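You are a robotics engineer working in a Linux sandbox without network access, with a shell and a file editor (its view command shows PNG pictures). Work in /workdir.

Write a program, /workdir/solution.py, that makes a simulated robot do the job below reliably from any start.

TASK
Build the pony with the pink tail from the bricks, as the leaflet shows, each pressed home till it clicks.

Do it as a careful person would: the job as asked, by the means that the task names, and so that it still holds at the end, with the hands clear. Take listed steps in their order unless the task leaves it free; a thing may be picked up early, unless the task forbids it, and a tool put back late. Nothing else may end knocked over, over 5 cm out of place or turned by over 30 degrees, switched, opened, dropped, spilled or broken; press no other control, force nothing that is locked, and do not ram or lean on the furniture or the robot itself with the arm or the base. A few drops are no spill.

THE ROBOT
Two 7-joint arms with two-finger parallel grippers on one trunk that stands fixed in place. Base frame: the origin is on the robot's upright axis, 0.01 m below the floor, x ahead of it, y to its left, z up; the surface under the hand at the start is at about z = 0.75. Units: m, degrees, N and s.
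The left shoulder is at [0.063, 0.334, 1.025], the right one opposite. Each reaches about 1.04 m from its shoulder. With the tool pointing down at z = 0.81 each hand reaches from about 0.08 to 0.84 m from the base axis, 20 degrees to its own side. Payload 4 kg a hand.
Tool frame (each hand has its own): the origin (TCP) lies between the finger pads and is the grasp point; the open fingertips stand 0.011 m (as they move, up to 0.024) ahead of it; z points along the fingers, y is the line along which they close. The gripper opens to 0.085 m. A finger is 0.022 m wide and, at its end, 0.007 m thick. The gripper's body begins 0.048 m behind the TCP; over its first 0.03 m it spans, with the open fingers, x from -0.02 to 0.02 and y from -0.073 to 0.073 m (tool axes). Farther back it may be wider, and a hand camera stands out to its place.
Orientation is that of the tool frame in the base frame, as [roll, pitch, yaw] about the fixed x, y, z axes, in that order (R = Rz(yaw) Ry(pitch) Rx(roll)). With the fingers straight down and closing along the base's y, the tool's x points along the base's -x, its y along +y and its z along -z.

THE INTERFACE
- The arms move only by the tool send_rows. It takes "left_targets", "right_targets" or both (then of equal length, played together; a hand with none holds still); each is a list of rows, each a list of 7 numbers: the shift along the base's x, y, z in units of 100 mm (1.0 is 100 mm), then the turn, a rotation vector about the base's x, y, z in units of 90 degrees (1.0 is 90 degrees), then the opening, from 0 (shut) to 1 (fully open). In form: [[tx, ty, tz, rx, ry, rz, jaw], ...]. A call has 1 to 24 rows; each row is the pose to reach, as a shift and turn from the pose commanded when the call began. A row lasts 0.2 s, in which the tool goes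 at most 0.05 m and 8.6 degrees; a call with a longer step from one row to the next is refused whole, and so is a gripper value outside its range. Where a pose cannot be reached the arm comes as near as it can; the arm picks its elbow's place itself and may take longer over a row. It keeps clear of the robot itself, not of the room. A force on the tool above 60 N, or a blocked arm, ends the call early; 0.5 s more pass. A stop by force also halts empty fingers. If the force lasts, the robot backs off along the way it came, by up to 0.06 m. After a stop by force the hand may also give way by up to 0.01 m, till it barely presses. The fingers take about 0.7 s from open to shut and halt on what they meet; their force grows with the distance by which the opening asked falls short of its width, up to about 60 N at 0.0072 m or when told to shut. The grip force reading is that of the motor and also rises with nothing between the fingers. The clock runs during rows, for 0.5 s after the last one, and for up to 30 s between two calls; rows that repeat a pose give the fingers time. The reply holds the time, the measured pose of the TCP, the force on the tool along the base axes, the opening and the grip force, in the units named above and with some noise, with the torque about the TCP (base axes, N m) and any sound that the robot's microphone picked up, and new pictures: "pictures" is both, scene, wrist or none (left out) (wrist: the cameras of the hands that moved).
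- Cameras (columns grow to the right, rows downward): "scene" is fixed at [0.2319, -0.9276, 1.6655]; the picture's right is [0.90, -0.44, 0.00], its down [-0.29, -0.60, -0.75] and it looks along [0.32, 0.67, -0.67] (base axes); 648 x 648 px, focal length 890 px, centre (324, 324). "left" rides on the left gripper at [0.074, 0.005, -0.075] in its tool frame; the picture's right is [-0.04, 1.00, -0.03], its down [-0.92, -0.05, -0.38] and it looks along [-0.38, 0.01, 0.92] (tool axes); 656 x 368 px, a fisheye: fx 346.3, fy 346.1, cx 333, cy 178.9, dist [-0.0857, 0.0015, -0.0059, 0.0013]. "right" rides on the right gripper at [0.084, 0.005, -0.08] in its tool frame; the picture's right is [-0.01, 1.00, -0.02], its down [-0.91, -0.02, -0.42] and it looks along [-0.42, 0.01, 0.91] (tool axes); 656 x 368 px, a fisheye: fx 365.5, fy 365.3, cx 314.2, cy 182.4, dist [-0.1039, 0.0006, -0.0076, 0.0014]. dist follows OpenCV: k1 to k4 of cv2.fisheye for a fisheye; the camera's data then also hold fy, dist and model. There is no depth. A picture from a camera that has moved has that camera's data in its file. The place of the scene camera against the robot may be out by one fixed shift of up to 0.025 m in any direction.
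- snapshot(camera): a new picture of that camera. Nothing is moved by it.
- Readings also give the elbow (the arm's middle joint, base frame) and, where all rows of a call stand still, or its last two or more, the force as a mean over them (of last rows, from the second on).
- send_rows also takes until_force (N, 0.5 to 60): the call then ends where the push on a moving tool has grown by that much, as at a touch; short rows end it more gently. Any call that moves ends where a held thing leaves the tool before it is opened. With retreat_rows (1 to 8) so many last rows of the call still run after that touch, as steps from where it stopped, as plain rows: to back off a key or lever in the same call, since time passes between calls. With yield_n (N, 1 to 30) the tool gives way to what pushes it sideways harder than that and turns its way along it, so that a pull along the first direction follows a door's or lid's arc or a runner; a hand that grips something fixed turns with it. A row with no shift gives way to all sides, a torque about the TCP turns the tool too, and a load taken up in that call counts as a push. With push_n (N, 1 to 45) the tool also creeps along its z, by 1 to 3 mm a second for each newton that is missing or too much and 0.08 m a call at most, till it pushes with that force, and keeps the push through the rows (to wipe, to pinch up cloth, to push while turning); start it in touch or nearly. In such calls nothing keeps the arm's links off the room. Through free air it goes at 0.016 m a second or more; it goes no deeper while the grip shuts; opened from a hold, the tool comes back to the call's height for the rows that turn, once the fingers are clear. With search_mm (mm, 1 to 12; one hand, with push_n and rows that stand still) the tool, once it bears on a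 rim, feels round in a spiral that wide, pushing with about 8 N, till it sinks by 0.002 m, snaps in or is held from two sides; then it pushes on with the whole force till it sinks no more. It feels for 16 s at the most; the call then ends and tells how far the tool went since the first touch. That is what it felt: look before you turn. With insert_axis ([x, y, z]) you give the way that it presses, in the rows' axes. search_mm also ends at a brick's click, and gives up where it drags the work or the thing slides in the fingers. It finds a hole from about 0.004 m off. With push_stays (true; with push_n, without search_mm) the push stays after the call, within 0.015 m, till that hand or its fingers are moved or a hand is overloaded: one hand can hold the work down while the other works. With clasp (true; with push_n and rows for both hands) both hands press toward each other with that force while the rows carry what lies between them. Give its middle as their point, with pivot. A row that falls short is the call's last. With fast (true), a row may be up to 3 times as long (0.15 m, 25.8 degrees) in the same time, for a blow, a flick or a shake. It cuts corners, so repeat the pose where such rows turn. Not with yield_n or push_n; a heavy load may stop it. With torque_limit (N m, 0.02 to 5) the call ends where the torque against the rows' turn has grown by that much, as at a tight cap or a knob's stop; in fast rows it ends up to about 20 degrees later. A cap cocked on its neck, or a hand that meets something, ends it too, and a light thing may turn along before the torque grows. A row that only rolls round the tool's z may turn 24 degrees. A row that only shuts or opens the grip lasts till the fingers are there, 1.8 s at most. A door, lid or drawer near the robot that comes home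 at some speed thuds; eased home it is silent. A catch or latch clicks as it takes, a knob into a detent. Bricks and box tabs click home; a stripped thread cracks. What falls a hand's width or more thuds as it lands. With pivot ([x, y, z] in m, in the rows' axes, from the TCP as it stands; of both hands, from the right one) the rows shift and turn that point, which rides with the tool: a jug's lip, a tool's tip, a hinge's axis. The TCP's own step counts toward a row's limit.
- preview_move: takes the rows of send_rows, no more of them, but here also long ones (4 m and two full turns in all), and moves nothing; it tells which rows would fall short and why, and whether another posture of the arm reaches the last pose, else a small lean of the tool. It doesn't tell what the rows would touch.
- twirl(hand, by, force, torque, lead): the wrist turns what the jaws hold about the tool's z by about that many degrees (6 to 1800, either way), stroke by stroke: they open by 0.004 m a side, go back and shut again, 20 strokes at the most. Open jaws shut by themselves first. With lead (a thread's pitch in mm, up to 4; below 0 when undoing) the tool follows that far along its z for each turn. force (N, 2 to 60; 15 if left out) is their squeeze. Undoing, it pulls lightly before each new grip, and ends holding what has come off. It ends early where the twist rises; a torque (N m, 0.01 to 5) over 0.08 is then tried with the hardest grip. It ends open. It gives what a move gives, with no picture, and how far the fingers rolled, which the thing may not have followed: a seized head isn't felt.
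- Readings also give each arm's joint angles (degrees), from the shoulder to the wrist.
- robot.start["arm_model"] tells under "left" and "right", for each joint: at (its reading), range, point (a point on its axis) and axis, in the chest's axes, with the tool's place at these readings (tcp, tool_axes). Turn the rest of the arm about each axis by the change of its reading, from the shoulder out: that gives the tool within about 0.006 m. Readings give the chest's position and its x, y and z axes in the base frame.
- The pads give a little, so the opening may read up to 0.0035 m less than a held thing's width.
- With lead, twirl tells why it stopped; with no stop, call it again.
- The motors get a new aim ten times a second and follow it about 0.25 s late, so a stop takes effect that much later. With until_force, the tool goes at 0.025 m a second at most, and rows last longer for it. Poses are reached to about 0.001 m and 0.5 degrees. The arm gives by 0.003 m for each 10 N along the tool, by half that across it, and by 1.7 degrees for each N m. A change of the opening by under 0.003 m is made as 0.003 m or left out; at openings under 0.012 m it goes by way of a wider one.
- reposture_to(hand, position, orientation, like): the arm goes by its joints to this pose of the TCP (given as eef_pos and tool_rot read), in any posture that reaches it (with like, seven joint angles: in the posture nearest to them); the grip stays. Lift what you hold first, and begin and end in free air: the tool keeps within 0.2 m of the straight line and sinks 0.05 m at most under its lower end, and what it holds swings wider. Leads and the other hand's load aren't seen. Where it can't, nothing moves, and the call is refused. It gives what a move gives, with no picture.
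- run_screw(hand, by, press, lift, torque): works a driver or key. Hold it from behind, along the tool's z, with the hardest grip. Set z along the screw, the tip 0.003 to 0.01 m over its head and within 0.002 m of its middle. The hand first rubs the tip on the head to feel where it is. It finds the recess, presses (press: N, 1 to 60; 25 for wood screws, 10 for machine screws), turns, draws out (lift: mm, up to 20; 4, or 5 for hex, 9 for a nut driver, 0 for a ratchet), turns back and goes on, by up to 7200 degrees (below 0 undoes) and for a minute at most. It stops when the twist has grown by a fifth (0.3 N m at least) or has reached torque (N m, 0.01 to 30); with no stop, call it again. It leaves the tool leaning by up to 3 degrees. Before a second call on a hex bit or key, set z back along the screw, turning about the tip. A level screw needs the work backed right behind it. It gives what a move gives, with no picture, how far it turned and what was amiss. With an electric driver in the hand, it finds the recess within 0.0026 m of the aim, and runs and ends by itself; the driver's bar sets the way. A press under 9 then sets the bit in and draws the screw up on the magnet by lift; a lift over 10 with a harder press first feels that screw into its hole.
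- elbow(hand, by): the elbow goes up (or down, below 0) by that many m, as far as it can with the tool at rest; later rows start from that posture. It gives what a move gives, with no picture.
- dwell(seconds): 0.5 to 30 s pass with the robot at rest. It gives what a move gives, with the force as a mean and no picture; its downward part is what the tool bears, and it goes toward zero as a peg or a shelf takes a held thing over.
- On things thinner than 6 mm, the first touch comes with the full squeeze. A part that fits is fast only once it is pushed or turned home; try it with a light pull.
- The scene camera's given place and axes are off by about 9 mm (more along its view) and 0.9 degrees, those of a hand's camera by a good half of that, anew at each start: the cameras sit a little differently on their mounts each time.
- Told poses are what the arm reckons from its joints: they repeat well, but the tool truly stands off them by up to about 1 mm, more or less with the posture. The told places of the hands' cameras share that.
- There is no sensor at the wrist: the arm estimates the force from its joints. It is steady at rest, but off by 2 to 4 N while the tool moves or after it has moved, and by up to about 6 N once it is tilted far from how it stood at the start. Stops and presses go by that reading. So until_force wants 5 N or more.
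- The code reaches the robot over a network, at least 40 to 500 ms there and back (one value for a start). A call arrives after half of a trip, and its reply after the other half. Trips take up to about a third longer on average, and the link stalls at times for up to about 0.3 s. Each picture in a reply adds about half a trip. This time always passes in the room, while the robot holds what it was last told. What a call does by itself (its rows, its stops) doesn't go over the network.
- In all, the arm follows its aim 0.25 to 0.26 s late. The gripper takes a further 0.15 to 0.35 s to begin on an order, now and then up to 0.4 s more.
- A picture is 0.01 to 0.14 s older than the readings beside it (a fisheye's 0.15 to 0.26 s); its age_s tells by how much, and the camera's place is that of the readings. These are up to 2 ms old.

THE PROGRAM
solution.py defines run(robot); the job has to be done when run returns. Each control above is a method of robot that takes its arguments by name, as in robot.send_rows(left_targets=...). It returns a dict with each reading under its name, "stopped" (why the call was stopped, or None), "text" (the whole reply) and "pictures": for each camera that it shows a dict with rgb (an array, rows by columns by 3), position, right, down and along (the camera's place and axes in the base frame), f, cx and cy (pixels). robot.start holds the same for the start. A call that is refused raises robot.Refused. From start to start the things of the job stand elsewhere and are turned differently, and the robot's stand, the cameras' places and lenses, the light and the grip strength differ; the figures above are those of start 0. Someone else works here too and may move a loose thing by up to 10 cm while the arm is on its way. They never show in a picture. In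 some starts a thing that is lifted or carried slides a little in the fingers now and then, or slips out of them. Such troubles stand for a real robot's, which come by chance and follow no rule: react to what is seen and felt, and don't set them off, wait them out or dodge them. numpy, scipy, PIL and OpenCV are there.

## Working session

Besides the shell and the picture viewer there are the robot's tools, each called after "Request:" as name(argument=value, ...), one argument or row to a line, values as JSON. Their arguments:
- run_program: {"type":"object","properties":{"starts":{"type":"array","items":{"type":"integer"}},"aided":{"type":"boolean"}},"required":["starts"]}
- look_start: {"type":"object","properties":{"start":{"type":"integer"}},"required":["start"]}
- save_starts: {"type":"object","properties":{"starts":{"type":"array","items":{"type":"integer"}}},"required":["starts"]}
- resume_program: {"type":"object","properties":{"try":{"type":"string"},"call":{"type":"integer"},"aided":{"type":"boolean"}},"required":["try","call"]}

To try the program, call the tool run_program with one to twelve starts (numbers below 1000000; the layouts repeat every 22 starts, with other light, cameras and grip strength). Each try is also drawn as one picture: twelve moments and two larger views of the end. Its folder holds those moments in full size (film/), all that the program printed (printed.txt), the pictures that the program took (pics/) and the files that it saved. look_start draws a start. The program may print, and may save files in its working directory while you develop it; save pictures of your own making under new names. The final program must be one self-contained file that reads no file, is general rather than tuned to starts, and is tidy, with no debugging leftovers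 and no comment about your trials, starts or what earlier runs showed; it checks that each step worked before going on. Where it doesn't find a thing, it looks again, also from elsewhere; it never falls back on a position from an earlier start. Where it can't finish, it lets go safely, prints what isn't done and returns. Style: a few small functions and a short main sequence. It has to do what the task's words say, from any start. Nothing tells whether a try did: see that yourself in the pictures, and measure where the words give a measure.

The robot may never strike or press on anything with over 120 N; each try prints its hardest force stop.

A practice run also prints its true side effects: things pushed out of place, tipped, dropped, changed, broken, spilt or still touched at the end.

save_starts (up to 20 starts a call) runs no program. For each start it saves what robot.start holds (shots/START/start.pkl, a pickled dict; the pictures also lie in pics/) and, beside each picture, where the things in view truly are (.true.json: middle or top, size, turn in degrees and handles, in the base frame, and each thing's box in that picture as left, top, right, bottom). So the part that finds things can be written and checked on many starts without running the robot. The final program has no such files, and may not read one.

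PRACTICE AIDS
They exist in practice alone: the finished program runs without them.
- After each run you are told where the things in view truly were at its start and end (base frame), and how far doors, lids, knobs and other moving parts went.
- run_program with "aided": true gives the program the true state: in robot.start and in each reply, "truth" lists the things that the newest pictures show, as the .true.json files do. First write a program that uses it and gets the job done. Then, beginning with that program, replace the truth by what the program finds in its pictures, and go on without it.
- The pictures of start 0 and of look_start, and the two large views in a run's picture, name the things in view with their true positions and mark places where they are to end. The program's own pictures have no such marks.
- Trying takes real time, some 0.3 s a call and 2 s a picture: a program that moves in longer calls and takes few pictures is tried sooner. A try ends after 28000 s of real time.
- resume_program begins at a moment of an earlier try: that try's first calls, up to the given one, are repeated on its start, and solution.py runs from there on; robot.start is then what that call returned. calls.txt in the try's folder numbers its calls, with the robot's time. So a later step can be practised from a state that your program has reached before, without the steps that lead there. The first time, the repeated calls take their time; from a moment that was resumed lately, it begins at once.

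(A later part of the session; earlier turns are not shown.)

View /workdir/v/scenes0.png

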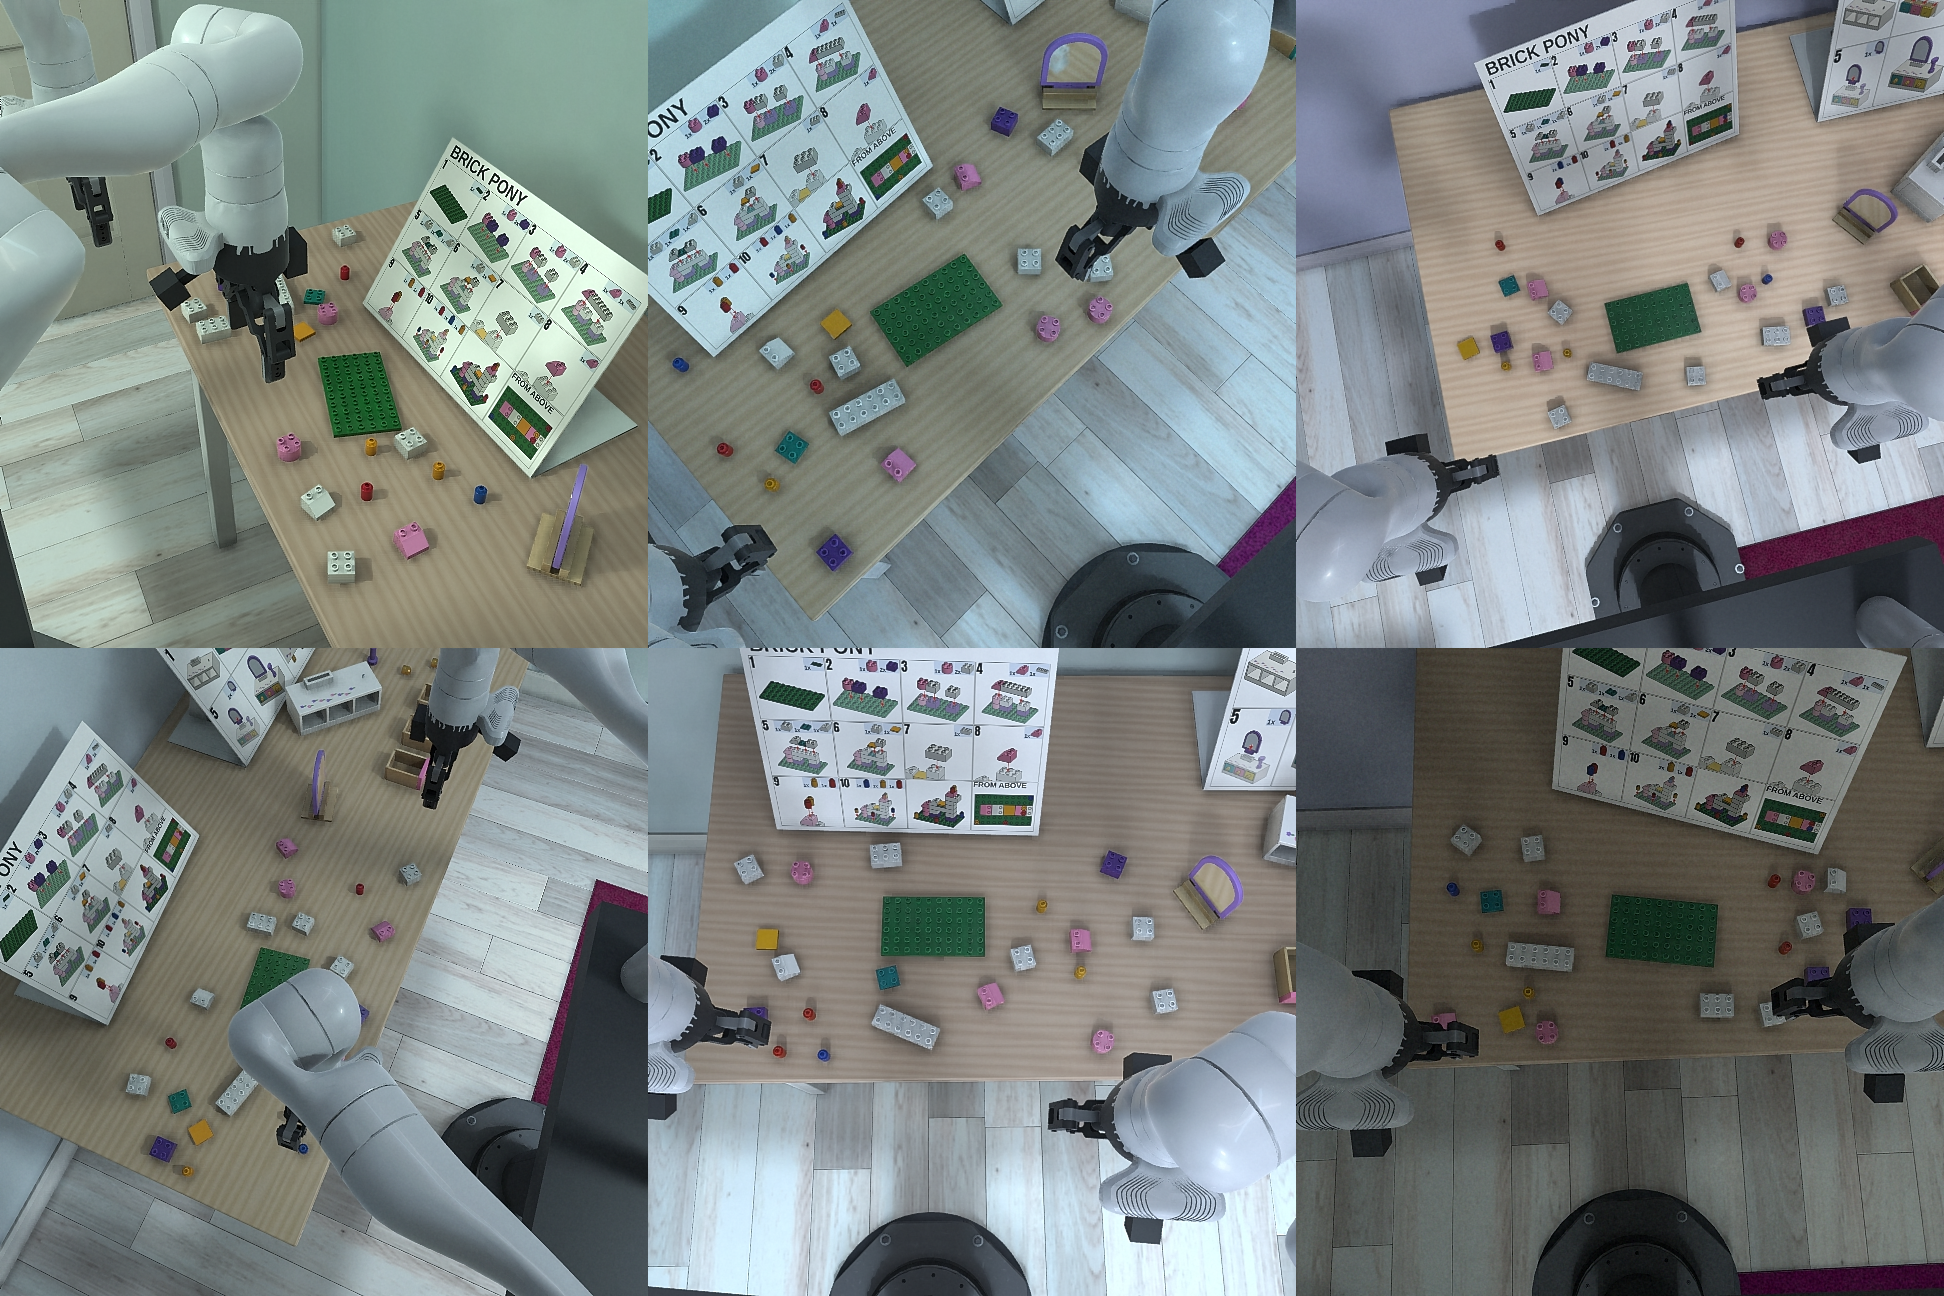

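View /workdir/v/scenes1.png

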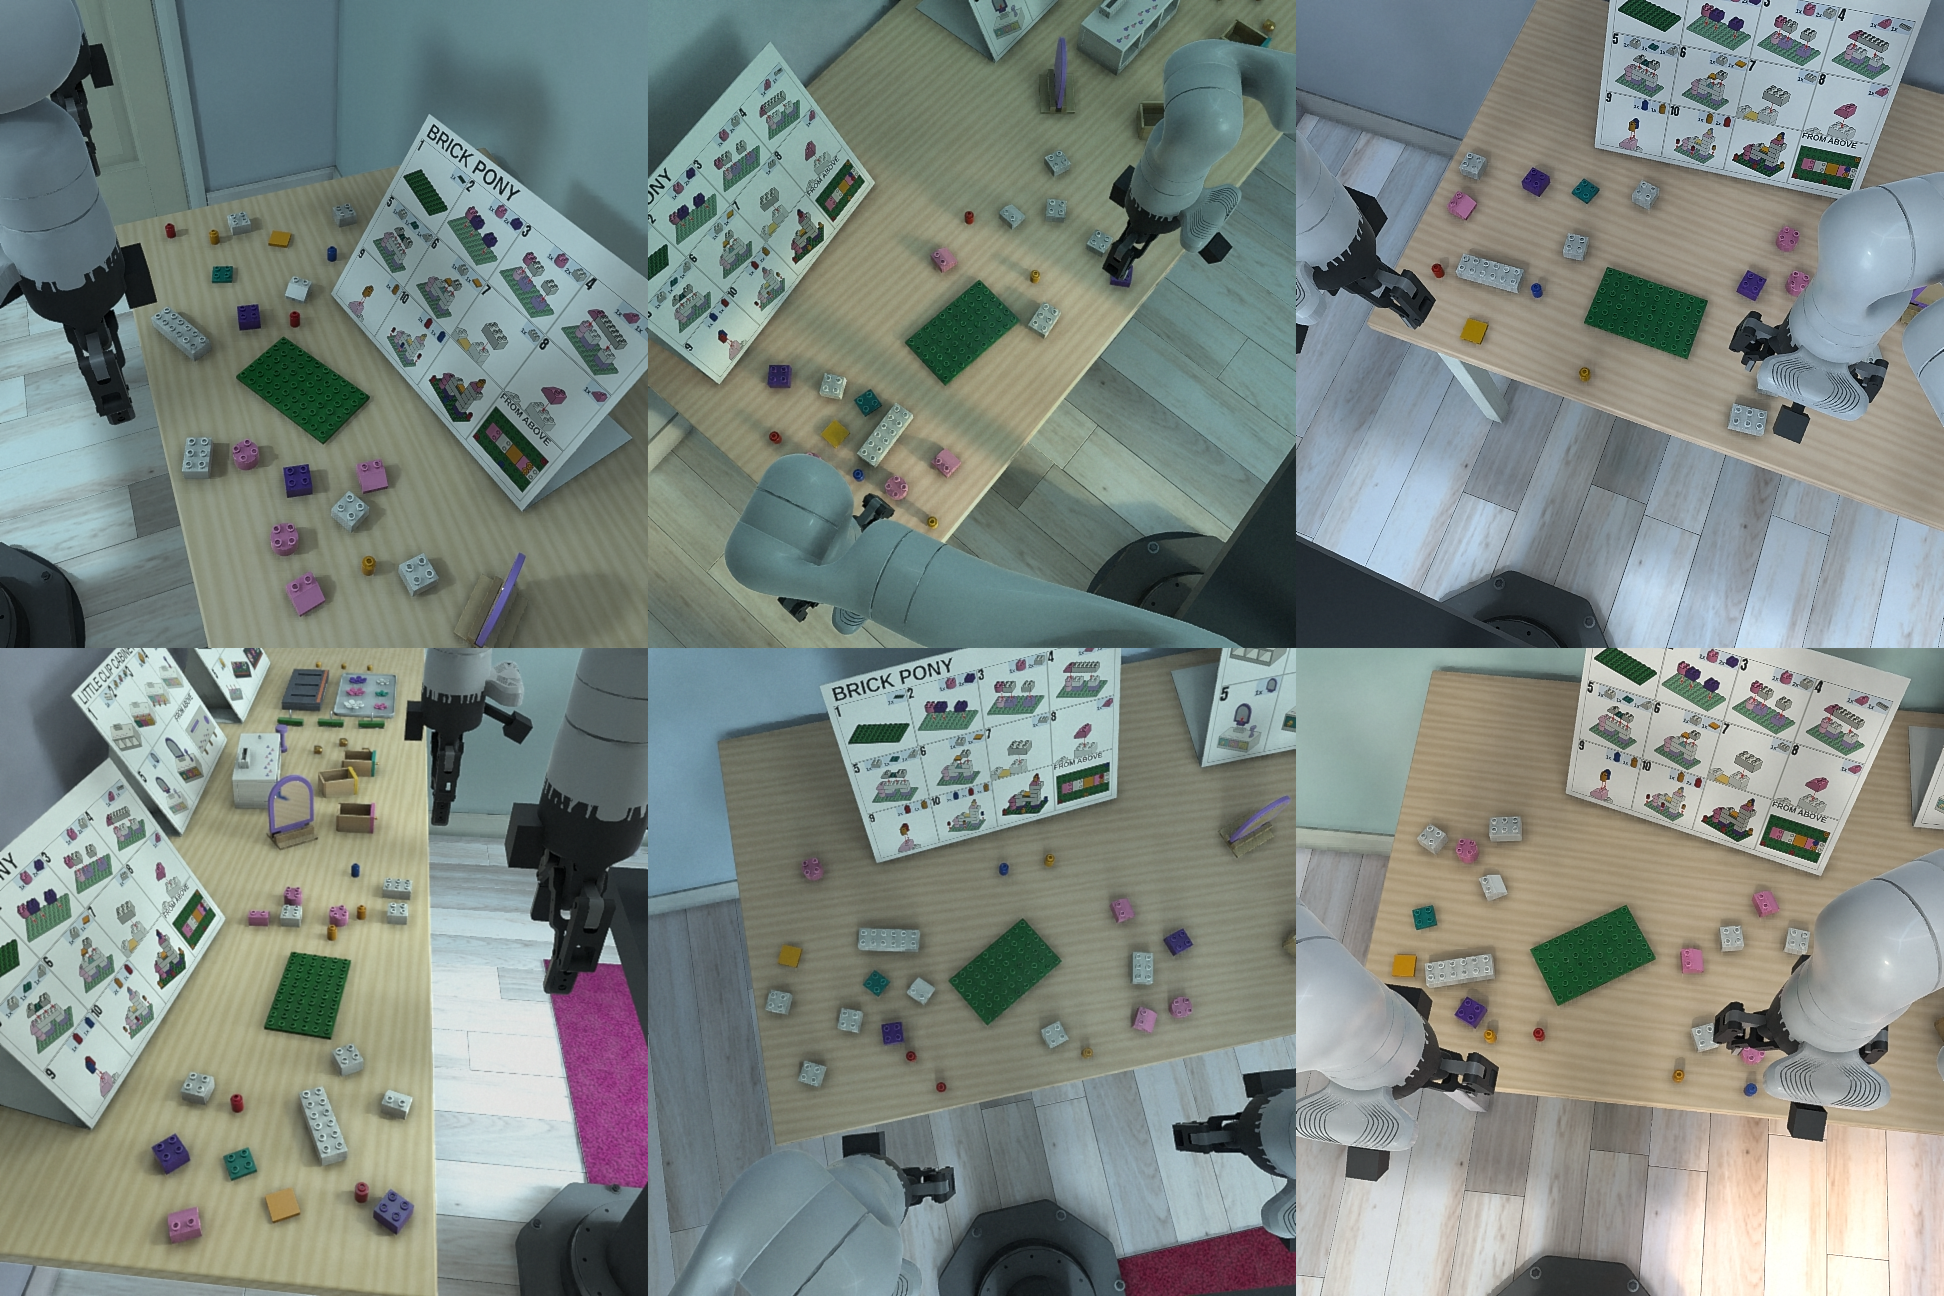

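View /workdir/v/scenes2.png

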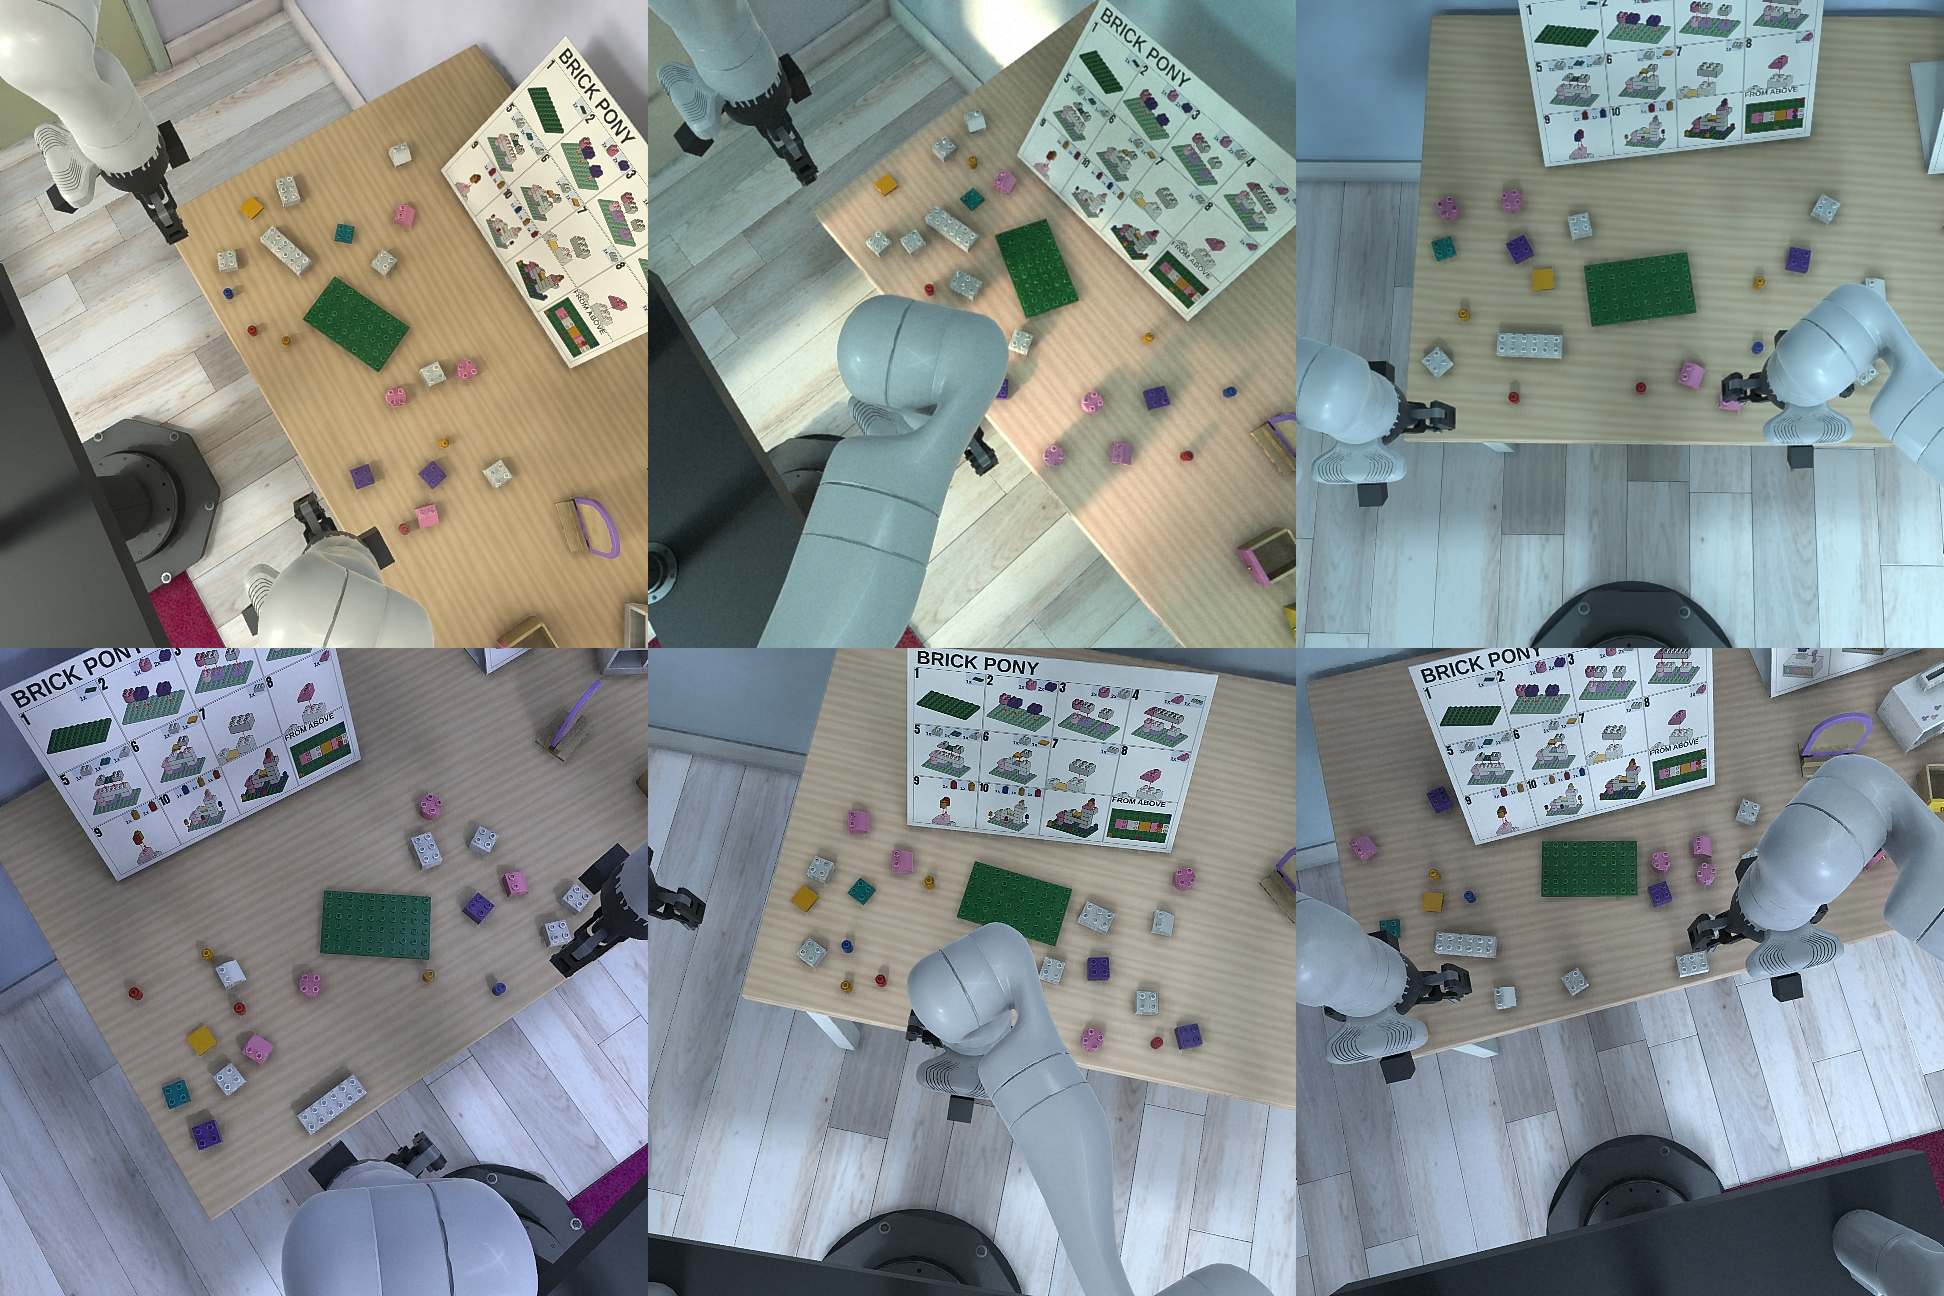

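```bash
cd /workdir && python3 -c "
import pickle, json, numpy as np, collections
allp=[]
for s in range(40):
    d=pickle.load(open(f'shots/{s}/start.pkl','rb'))
    th={}
    for c in ['scene','left','right']:
        for t in json.load(open(f'shots/{s}/pics/000_{c}.true.json'))['things']:
            th[(t['name'],tuple(t.get('centre',t.get('top'))))]=t
    th=list(th.values())
    b=[t for t in th if 'base' in t['name']][0]
    P=np.array([t['centre'] for t in th])
    print(s,len(th),b['centre'],b['size'],b['yaw'],b['foot_top_z'],P.min(0)[:2],P.max(0)[:2],set(t['tilt'] for t in th), np.round(d['left_eef_pos'],2),np.round(d['right_eef_pos'],2))
    allp+= [(t['name'],tuple(t['size'])) for t in th]
print(collections.Counter(allp))
"

```

```text
0 16 [0.673, -0.129, 0.755] [0.16, 0.096, 0.011] -108.0 [0.75, 0.76] [ 0.513 -0.391] [0.835 0.243] {0} [0.37 0.03 1.05] [ 0.46 -0.29  1.06]
1 16 [0.684, 0.017, 0.736] [0.16, 0.096, 0.011] -95.0 [0.731, 0.742] [ 0.505 -0.293] [0.859 0.315] {0} [0.5  0.38 1.06] [ 0.53 -0.11  1.02]
2 16 [0.663, -0.081, 0.751] [0.16, 0.096, 0.011] -89.0 [0.746, 0.756] [ 0.529 -0.417] [0.784 0.259] {0} [0.49 0.25 1.05] [ 0.5  -0.22  1.06]
3 16 [0.686, -0.086, 0.736] [0.16, 0.096, 0.011] -86.0 [0.731, 0.742] [ 0.522 -0.4  ] [0.84  0.229] {0} [0.53 0.1  0.98] [ 0.51 -0.42  0.99]
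4 16 [0.719, 0.037, 0.743] [0.16, 0.096, 0.011] -85.0 [0.738, 0.749] [ 0.549 -0.32 ] [0.845 0.334] {0} [0.48 0.25 1.01] [ 0.42 -0.19  1.07]
5 16 [0.682, -0.032, 0.741] [0.16, 0.096, 0.011] -97.0 [0.736, 0.746] [ 0.534 -0.324] [0.829 0.284] {0} [0.48 0.25 1.04] [ 0.51 -0.18  1.04]
6 16 [0.708, -0.112, 0.743] [0.16, 0.096, 0.011] -62.0 [0.738, 0.748] [ 0.548 -0.403] [0.895 0.235] {0} [0.52 0.16 1.  ] [ 0.49 -0.23  1.03]
7 16 [0.674, -0.045, 0.745] [0.16, 0.096, 0.011] -98.0 [0.74, 0.75] [ 0.538 -0.379] [0.843 0.262] {0} [0.53 0.33 1.04] [ 0.51 -0.2   1.03]
8 16 [0.639, -0.031, 0.748] [0.16, 0.096, 0.011] -88.0 [0.743, 0.753] [ 0.514 -0.353] [0.849 0.316] {0} [0.42 0.18 1.07] [ 0.54 -0.23  0.99]
9 16 [0.667, -0.073, 0.75] [0.16, 0.096, 0.011] -95.0 [0.745, 0.755] [ 0.534 -0.333] [0.795 0.291] {0} [0.43 0.17 1.08] [ 0.51 -0.19  1.01]
10 16 [0.687, 0.034, 0.753] [0.16, 0.096, 0.011] -55.0 [0.748, 0.759] [ 0.553 -0.248] [0.887 0.395] {0} [0.41 0.2  1.08] [ 0.43 -0.16  1.09]
11 16 [0.689, 0.039, 0.75] [0.16, 0.096, 0.011] -55.0 [0.745, 0.755] [ 0.573 -0.324] [0.872 0.312] {0} [0.43 0.15 1.06] [ 0.51 -0.18  1.05]
12 16 [0.683, 0.028, 0.751] [0.16, 0.096, 0.011] -64.0 [0.746, 0.756] [ 0.539 -0.302] [0.91  0.306] {0} [0.5  0.22 1.06] [ 0.49 -0.24  1.03]
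13 16 [0.718, 0.051, 0.741] [0.16, 0.096, 0.011] -107.0 [0.736, 0.747] [ 0.523 -0.278] [0.798 0.343] {0} [0.47 0.27 1.06] [ 0.45 -0.11  1.04]
14 16 [0.708, -0.04, 0.745] [0.16, 0.096, 0.011] -84.0 [0.739, 0.75] [ 0.535 -0.394] [0.854 0.265] {0} [0.48 0.25 1.01] [ 0.51 -0.2   0.98]
15 16 [0.687, -0.152, 0.744] [0.16, 0.096, 0.011] -134.0 [0.739, 0.75] [ 0.506 -0.402] [0.774 0.223] {0} [0.45 0.11 1.07] [ 0.48 -0.25  1.01]
16 16 [0.738, -0.086, 0.736] [0.16, 0.096, 0.011] -99.0 [0.73, 0.741] [ 0.539 -0.372] [0.833 0.24 ] {0} [0.56 0.35 1.01] [ 0.46 -0.07  1.05]
17 16 [0.726, -0.054, 0.744] [0.16, 0.096, 0.011] -102.0 [0.738, 0.749] [ 0.529 -0.337] [0.9   0.305] {0} [0.51 0.19 1.02] [ 0.5  -0.21  1.03]
18 16 [0.689, -0.115, 0.743] [0.16, 0.096, 0.011] -77.0 [0.738, 0.748] [ 0.538 -0.407] [0.938 0.215] {0} [0.52 0.16 1.01] [ 0.42 -0.2   1.07]
19 16 [0.755, -0.011, 0.753] [0.16, 0.096, 0.011] -81.0 [0.748, 0.759] [ 0.541 -0.3  ] [0.828 0.355] {0} [0.48 0.25 1.07] [ 0.45 -0.11  1.05]
20 16 [0.724, 0.022, 0.753] [0.16, 0.096, 0.011] -69.0 [0.748, 0.759] [ 0.538 -0.29 ] [0.803 0.355] {0} [0.43 0.15 1.06] [ 0.5  -0.21  1.01]
21 16 [0.681, -0.048, 0.746] [0.16, 0.096, 0.011] -77.0 [0.74, 0.751] [ 0.537 -0.368] [0.859 0.271] {0} [0.52 0.16 1.02] [ 0.51 -0.28  1.  ]
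22 16 [0.673, -0.129, 0.755] [0.16, 0.096, 0.011] -108.0 [0.75, 0.76] [ 0.513 -0.391] [0.835 0.243] {0} [0.45 0.11 1.07] [ 0.46 -0.3   1.04]
23 16 [0.684, 0.017, 0.736] [0.16, 0.096, 0.011] -95.0 [0.731, 0.742] [ 0.505 -0.293] [0.859 0.315] {0} [0.48 0.25 0.99] [ 0.45 -0.11  1.03]
24 16 [0.663, -0.081, 0.751] [0.16, 0.096, 0.011] -89.0 [0.746, 0.756] [ 0.529 -0.417] [0.784 0.259] {0} [0.54 0.31 0.99] [ 0.51 -0.18  1.04]
25 16 [0.686, -0.086, 0.736] [0.16, 0.096, 0.011] -86.0 [0.731, 0.742] [ 0.522 -0.4  ] [0.84  0.229] {0} [0.37 0.04 1.03] [ 0.5  -0.37  1.02]
26 16 [0.719, 0.037, 0.743] [0.16, 0.096, 0.011] -85.0 [0.738, 0.749] [ 0.549 -0.32 ] [0.845 0.334] {0} [0.49 0.24 1.02] [ 0.5  -0.21  1.05]
27 16 [0.682, -0.032, 0.741] [0.16, 0.096, 0.011] -97.0 [0.736, 0.746] [ 0.534 -0.324] [0.829 0.284] {0} [0.49 0.23 0.98] [ 0.53 -0.13  0.97]
28 16 [0.708, -0.112, 0.743] [0.16, 0.096, 0.011] -62.0 [0.738, 0.748] [ 0.548 -0.403] [0.895 0.235] {0} [0.51 0.19 0.98] [ 0.51 -0.2   1.02]
29 16 [0.674, -0.045, 0.745] [0.16, 0.096, 0.011] -98.0 [0.74, 0.75] [ 0.538 -0.379] [0.843 0.261] {0} [0.46 0.29 1.03] [ 0.45 -0.1   1.04]
30 16 [0.639, -0.031, 0.748] [0.16, 0.096, 0.011] -88.0 [0.743, 0.753] [ 0.514 -0.353] [0.849 0.316] {0} [0.5  0.21 1.04] [ 0.55 -0.36  0.98]
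31 16 [0.667, -0.073, 0.75] [0.16, 0.096, 0.011] -95.0 [0.745, 0.755] [ 0.534 -0.333] [0.795 0.291] {0} [0.5  0.21 0.98] [ 0.51 -0.18  1.01]
32 16 [0.687, 0.034, 0.753] [0.16, 0.096, 0.011] -55.0 [0.748, 0.759] [ 0.553 -0.248] [0.887 0.395] {0} [0.48 0.25 1.01] [ 0.45 -0.1   1.04]
33 16 [0.689, 0.039, 0.75] [0.16, 0.096, 0.011] -55.0 [0.745, 0.755] [ 0.573 -0.324] [0.872 0.312] {0} [0.43 0.15 1.05] [ 0.44 -0.14  1.08]
34 16 [0.683, 0.028, 0.751] [0.16, 0.096, 0.011] -64.0 [0.746, 0.756] [ 0.539 -0.302] [0.91  0.306] {0} [0.48 0.26 1.04] [ 0.52 -0.17  1.01]
35 16 [0.718, 0.051, 0.741] [0.16, 0.096, 0.011] -107.0 [0.736, 0.747] [ 0.523 -0.278] [0.798 0.343] {0} [0.47 0.27 1.05] [ 0.53 -0.14  0.99]
36 16 [0.708, -0.04, 0.745] [0.16, 0.096, 0.011] -84.0 [0.739, 0.75] [ 0.535 -0.394] [0.854 0.265] {0} [0.43 0.16 1.06] [ 0.5  -0.21  1.06]
37 16 [0.687, -0.152, 0.744] [0.16, 0.096, 0.011] -134.0 [0.739, 0.75] [ 0.506 -0.402] [0.774 0.222] {0} [0.51 0.19 1.03] [ 0.41 -0.2   1.07]
38 16 [0.738, -0.086, 0.736] [0.16, 0.096, 0.011] -99.0 [0.73, 0.741] [ 0.539 -0.372] [0.833 0.24 ] {0} [0.44 0.32 1.05] [ 0.52 -0.16  1.01]
39 16 [0.726, -0.054, 0.744] [0.16, 0.096, 0.011] -102.0 [0.738, 0.749] [ 0.529 -0.337] [0.9   0.305] {0} [0.51 0.2  1.  ] [ 0.41 -0.21  1.08]
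Counter({('white two-by-two brick', (0.032, 0.032, 0.023)): 160, ('purple two-by-two brick', (0.032, 0.032, 0.023)): 80, ('pink round brick', (0.032, 0.032, 0.023)): 80, ('pink two-by-two sloped brick', (0.032, 0.032, 0.023)): 80, ('green base plate', (0.16, 0.096, 0.011)): 40, ('white two-by-six brick', (0.096, 0.032, 0.023)): 40, ('white two-by-two sloped brick', (0.032, 0.032, 0.023)): 40, ('teal two-by-two building plate', (0.032, 0.032, 0.011)): 40, ('yellow two-by-two building tile', (0.032, 0.032, 0.006)): 40, ('white two-by-three brick', (0.048, 0.032, 0.023)): 40})
```

```bash
cd /workdir && mkdir -p dev && cat > dev/base.py <<'EOF'
import numpy as np, cv2, pickle
from scipy.spatial.transform import Rotation as Rot

DOWN = np.diag([-1.0, 1.0, -1.0])
def Rz(d): return Rot.from_euler('z', d, degrees=True).as_matrix()
def Ry(d): return Rot.from_euler('y', d, degrees=True).as_matrix()
def Rx(d): return Rot.from_euler('x', d, degrees=True).as_matrix()

class Arm:
    def __init__(s, robot, name):
        s.robot, s.name = robot, name
        s.take(robot.start); s.jaw = min(1, s.width/0.085)
    def take(s, r):
        s.r = r
        s.p = np.array(r[s.name+'_eef_pos']); s.R = Rot.from_euler('xyz', r[s.name+'_tool_rot'], degrees=True).as_matrix()
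        s.width = r[s.name+'_grip_width']; s.F = np.array(r[s.name+'_contact_force'])
        return r
    def send(s, rows, **kw):
        return s.take(s.robot.send_rows(**{s.name+'_targets': [[float(v) for v in r] for r in rows]}, **kw))
    def move(s, p=None, R=None, jaw=None, step=0.04, hold=0, **kw):
        d = (np.array(p)-s.p) if p is not None else np.zeros(3)
        w = Rot.from_matrix(R@s.R.T).as_rotvec(degrees=True) if R is not None else np.zeros(3)
        if jaw is not None: s.jaw = jaw
        n = max(1, int(np.ceil(max(np.linalg.norm(d)/step, np.linalg.norm(w)/8))))
        parts = int(np.ceil(n/20)); n = int(np.ceil(n/parts))
        for k in range(parts):
            rows = [[*(d/parts*10*i/n), *(w/parts/90*i/n), s.jaw] for i in range(1, n+1)]
            r = s.send(rows+rows[-1:]*hold, **kw)
        return r
    def snap(s):
        return s.robot.snapshot(camera=s.name)['pictures'][s.name]
EOF
python3 -c "
import pickle,numpy as np
for s,pts in [(4,[(130,181),(391,187)])]:
    c=pickle.load(open(f'shots/{s}/start.pkl','rb'))['pictures']['scene']
    for u,v in pts:
        d=c['along']+c['right']*(u-324)/c['f']+c['down']*(v-324)/c['f']
        print(c['position']+d*(0.738-c['position'][2])/d[2])
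"
cat dev/base.py > solution.py; cat >> solution.py <<'EOF'
def run(robot):
    L, Rr = Arm(robot,'left'), Arm(robot,'right')
    pics=[]
    r=Rr.move([0.45,-0.35,1.05]); print(r['text']); print(r.keys())
    for p,t in [([0.66,0.1,0.98],35),([0.78,0.2,0.98],40),([0.78,0.09,0.98],40),([0.78,-0.02,0.98],40),([0.76,-0.02,0.86],35),([0.76,0.09,0.86],35),([0.76,0.2,0.86],35)]:
        r=L.move(p,Ry(-t)@DOWN); print(r['text'])
        rr=robot.snapshot(camera='left'); print(rr['text'],rr.keys())
        pics.append(rr['pictures']['left'])
    robot.snapshot(camera='scene')
    pickle.dump(pics,open('pics.pkl','wb'))
EOF
```

```text
[0.86772129 0.31467372 0.738     ]
[ 0.89015685 -0.10287897  0.738     ]
```

Request:
run_program(
  starts=[4],
)

```text
start 4: the program ran to its end; ended at 17 s after 16 calls; force stops 0; side effects: none; picture: runs/003_start4/film.png
truly, at the start (base frame, m): green base plate middle [0.719, 0.037, 0.743], turned -85.0 degrees; purple two-by-two brick middle [0.549, 0.284, 0.75], turned 97.0 degrees; purple two-by-two brick middle [0.845, -0.238, 0.75], turned 71.0 degrees; pink round brick middle [0.786, 0.25, 0.75], turned 92.0 degrees; white two-by-two brick middle [0.742, -0.285, 0.75], turned -87.0 degrees; white two-by-two brick middle [0.677, -0.104, 0.75], turned -71.0 degrees; pink round brick middle [0.559, -0.23, 0.75], turned 76.0 degrees; white two-by-six brick middle [0.556, 0.062, 0.75], turned 72.0 degrees; pink two-by-two sloped brick middle [0.714, -0.191, 0.75], turned -82.0 degrees; white two-by-two sloped brick middle [0.633, 0.251, 0.75], turned -62.0 degrees; teal two-by-two building plate middle [0.631, 0.098, 0.743], turned 109.0 degrees; white two-by-two brick middle [0.784, 0.334, 0.75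], turned 124.0 degrees; yellow two-by-two building tile middle [0.674, 0.289, 0.741], turned -86.0 degrees; white two-by-two brick middle [0.629, -0.32, 0.75], turned 104.0 degrees; white two-by-three brick middle [0.827, 0.123, 0.75], turned -79.0 degrees; pink two-by-two sloped brick middle [0.615, -0.06, 0.75], turned -60.0 degrees
truly, at the end (base frame, m): green base plate middle [0.719, 0.037, 0.743], turned -85.0 degrees; purple two-by-two brick middle [0.549, 0.284, 0.75], turned 97.0 degrees; purple two-by-two brick middle [0.845, -0.238, 0.75], turned 71.0 degrees; pink round brick middle [0.786, 0.25, 0.75], turned 92.0 degrees; white two-by-two brick middle [0.742, -0.285, 0.75], turned -87.0 degrees; white two-by-two brick middle [0.677, -0.104, 0.75], turned -71.0 degrees; pink round brick middle [0.559, -0.23, 0.75], turned 76.0 degrees; white two-by-six brick middle [0.556, 0.062, 0.75], turned 72.0 degrees; pink two-by-two sloped brick middle [0.714, -0.191, 0.75], turned -82.0 degrees; white two-by-two sloped brick middle [0.633, 0.251, 0.75], turned -62.0 degrees; teal two-by-two building plate middle [0.631, 0.098, 0.743], turned 109.0 degrees; white two-by-two brick middle [0.784, 0.334, 0.75], turned 124.0 degrees; yellow two-by-two building tile middle [0.674, 0.289, 0.741], turned -86.0 degrees; white two-by-two brick middle [0.629, -0.32, 0.75], turned 104.0 degrees; white two-by-three brick middle [0.827, 0.123, 0.75], turned -79.0 degrees; pink two-by-two sloped brick middle [0.615, -0.06, 0.75], turned -60.0 degrees
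ctures'])
clock: 12.2
left_eef_pos: [0.7604, -0.0207, 0.8612]
left_tool_rot: [179.7, 35.4, 179.9]
left_contact_force: [-0.7, -0.3, 2.2]
left_moment: [0.21, 0.27, -0.02]
left_grip_width: 0.0852
left_grasp_force: 0.0
left_joint angles: [22.9, 59.2, -26.2, 60.5, 61.5, 46.3, 110.6]
left_elbow: [0.3941, 0.195, 1.243]
right_eef_pos: [0.4495, -0.35, 1.05]
right_tool_rot: [180.0, 0.0, 180.0]
right_contact_force: [-0.8, 0.1, -1.2]
right_moment: [-0.03, -0.14, -0.04]
right_grip_width: 0.0852
right_grasp_force: 0.0
right_joint angles: [-41.3, 18.2, -51.3, 91.3, 14.4, 77.4, 168.3]
right_elbow: [0.1499, -0.4191, 1.4258]
left joints allow a turn about the tool's z of: [70.0, -350.0]
chest position: [0.0, 0.0, 1.0249]
chest axes: [[1.0, 0.0, 0.0], [0.0, 1.0, 0.0], [0.0, 0.0, 1.0]]
taken dict_keys(['stopped', 'text', 'taken', 'pictures'])
clock: 14.5
left_eef_pos: [0.7601, 0.0892, 0.8585]
left_tool_rot: [-179.8, 35.1, -179.8]
left_contact_force: [-1.6, -1.8, 1.8]
left_moment: [0.3, 0.12, 0.17]
left_grip_width: 0.0852
left_grasp_force: 0.0
left_joint angles: [11.9, 52.6, -24.8, 75.8, 63.8, 35.5, 109.9]
left_elbow: [0.3871, 0.2669, 1.283]
right_eef_pos: [0.4496, -0.3501, 1.0498]
right_tool_rot: [180.0, 0.0, 180.0]
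right_contact_force: [-1.2, 0.9, -1.4]
right_moment: [-0.22, -0.19, -0.06]
right_grip_width: 0.0852
right_grasp_force: 0.0
right_joint angles: [-41.3, 18.2, -51.3, 91.3, 14.4, 77.4, 168.2]
right_elbow: [0.1499, -0.4191, 1.4258]
left joints allow a turn about the tool's z of: [70.0, -360.0]
chest position: [0.0, 0.0, 1.0249]
chest axes: [[1.0, 0.0, 0.0], [0.0, 1.0, 0.0], [0.0, 0.0, 1.0]]
taken dict_keys(['stopped', 'text', 'taken', 'pictures'])
clock: 16.1
left_eef_pos: [0.759, 0.2, 0.8603]
left_tool_rot: [-180.0, 34.8, 179.7]
left_contact_force: [-1.7, -0.2, 3.0]
left_moment: [0.09, 0.33, -0.07]
left_grip_width: 0.0852
left_grasp_force: 0.1
left_joint angles: [-0.6, 48.6, -25.4, 84.5, 64.4, 27.6, 116.0]
left_elbow: [0.3742, 0.339, 1.3051]
right_eef_pos: [0.4497, -0.3498, 1.0498]
right_tool_rot: [180.0, 0.0, 180.0]
right_contact_force: [-1.7, 0.5, -1.1]
right_moment: [-0.15, -0.24, -0.04]
right_grip_width: 0.0852
right_grasp_force: 0.1
right_joint angles: [-41.2, 18.2, -51.3, 91.3, 14.4, 77.4, 168.2]
right_elbow: [0.1499, -0.4191, 1.4258]
left joints allow a turn about the tool's z of: [60.0, -360.0]
chest position: [0.0, 0.0001, 1.0249]
chest axes: [[1.0, 0.0001, 0.0], [-0.0001, 1.0, 0.0], [0.0, 0.0, 1.0]]
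taken dict_keys(['stopped', 'text', 'taken', 'pictures'])
```

```bash
cd /workdir && ls -R runs/003_start4 && cat runs/003_start4/calls.txt | cut -c1-200; head -30 runs/003_start4/printed.txt; python3 -c "
import pickle,numpy as np,cv2
P=pickle.load(open('runs/003_start4/pics.pkl','rb'))
ims=[cv2.resize(p['rgb'][::-1,::-1,::-1],None,fx=1.5,fy=1.5,interpolation=cv2.INTER_CUBIC) for p in P]
cv2.imwrite('v/a.png',np.vstack([np.hstack(ims[:2]),np.hstack(ims[2:4])]))
cv2.imwrite('v/b.png',np.vstack([np.hstack(ims[4:6]),np.hstack([ims[6],ims[6]*0])]))
"
```

```text
runs/003_start4:
calls.txt
film
film.png
pics
pics.pkl
printed.txt
solution.py

runs/003_start4/film:
00_0s.png
01_0s.png
02_6s.png
03_6s.png
04_6s.png
05_12s.png
06_12s.png
07_16s.png
08_16s.png
09_16s.png
10_17s.png
11_17s.png

runs/003_start4/pics:
000_left.json
000_left.png
000_right.json
000_right.png
000_scene.json
000_scene.png
003_left.json
003_left.png
006_left.json
006_left.png
008_left.json
008_left.png
010_left.json
010_left.png
013_left.json
013_left.png
015_left.json
015_left.png
017_left.json
017_left.png
018_scene.json
018_scene.png
1 1.6 s send_rows
2 3.5 s send_rows
3 3.6 s snapshot
4 5.9 s send_rows
5 6.0 s snapshot
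6 8.2 s send_rows
7 8.3 s snapshot
8 9.8 s send_rows
9 9.9 s snapshot
10 12.2 s send_rows
11 12.4 s snapshot
12 14.5 s send_rows
13 14.6 s snapshot
14 16.1 s send_rows
15 16.2 s snapshot
16 16.5 s snapshot
clock: 1.6
left_eef_pos: [0.4841, 0.2469, 1.007]
left_tool_rot: [-179.9, 0.1, -180.0]
left_contact_force: [-0.4, -1.0, 0.8]
left_moment: [0.29, 0.0, -0.02]
left_grip_width: 0.0852
left_grasp_force: 0.0
left_joint angles: [-23.1, 27.0, -51.4, 89.7, 21.7, 73.7, 148.6]
left_elbow: [0.2291, 0.4101, 1.4019]
right_eef_pos: [0.4498, -0.3501, 1.0499]
right_tool_rot: [179.7, 0.0, 180.0]
right_contact_force: [-0.7, -0.7, 0.3]
right_moment: [0.1, -0.03, 0.0]
right_grip_width: 0.0852
right_grasp_force: 0.0
right_joint angles: [-41.4, 18.3, -51.3, 91.3, 14.3, 77.4, 168.4]
right_elbow: [0.15, -0.4199, 1.4261]
right joints allow a turn about the tool's z of: [360.0, -50.0]
chest position: [0.0, 0.0, 1.0249]
chest axes: [[1.0, 0.0, 0.0], [0.0, 1.0, 0.0], [0.0, 0.0, 1.0]]
dict_keys(['stopped', 'text', 'clock', 'left_eef_pos', 'left_tool_rot', 'left_contact_force', 'left_moment', 'left_grip_width', 'left_grasp_force', 'left_joint angles', 'left_elbow', 'right_eef_pos', 'right_tool_rot', 'right_contact_force', 'right_moment', 'right_grip_width', 'right_grasp_force', 'right_joint angles', 'right_elbow', "right joints allow a turn about the tool's z of", 'chest position', 'chest axes', 'pictures'])
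clock: 3.5
left_eef_pos: [0.6603, 0.0995, 0.98]
left_tool_rot: [179.9, 34.4, 179.9]
left_contact_force: [-1.7, -1.1, 2.3]
left_moment: [0.25, 0.12, 0.11]
left_grip_width: 0.0852
left_grasp_force: 0.2
left_joint angles: [7.8, 34.2, -33.1, 88.5, 55.8, 43.6, 112.5]
left_elbow: [0.292, 0.3049, 1.3751]
```

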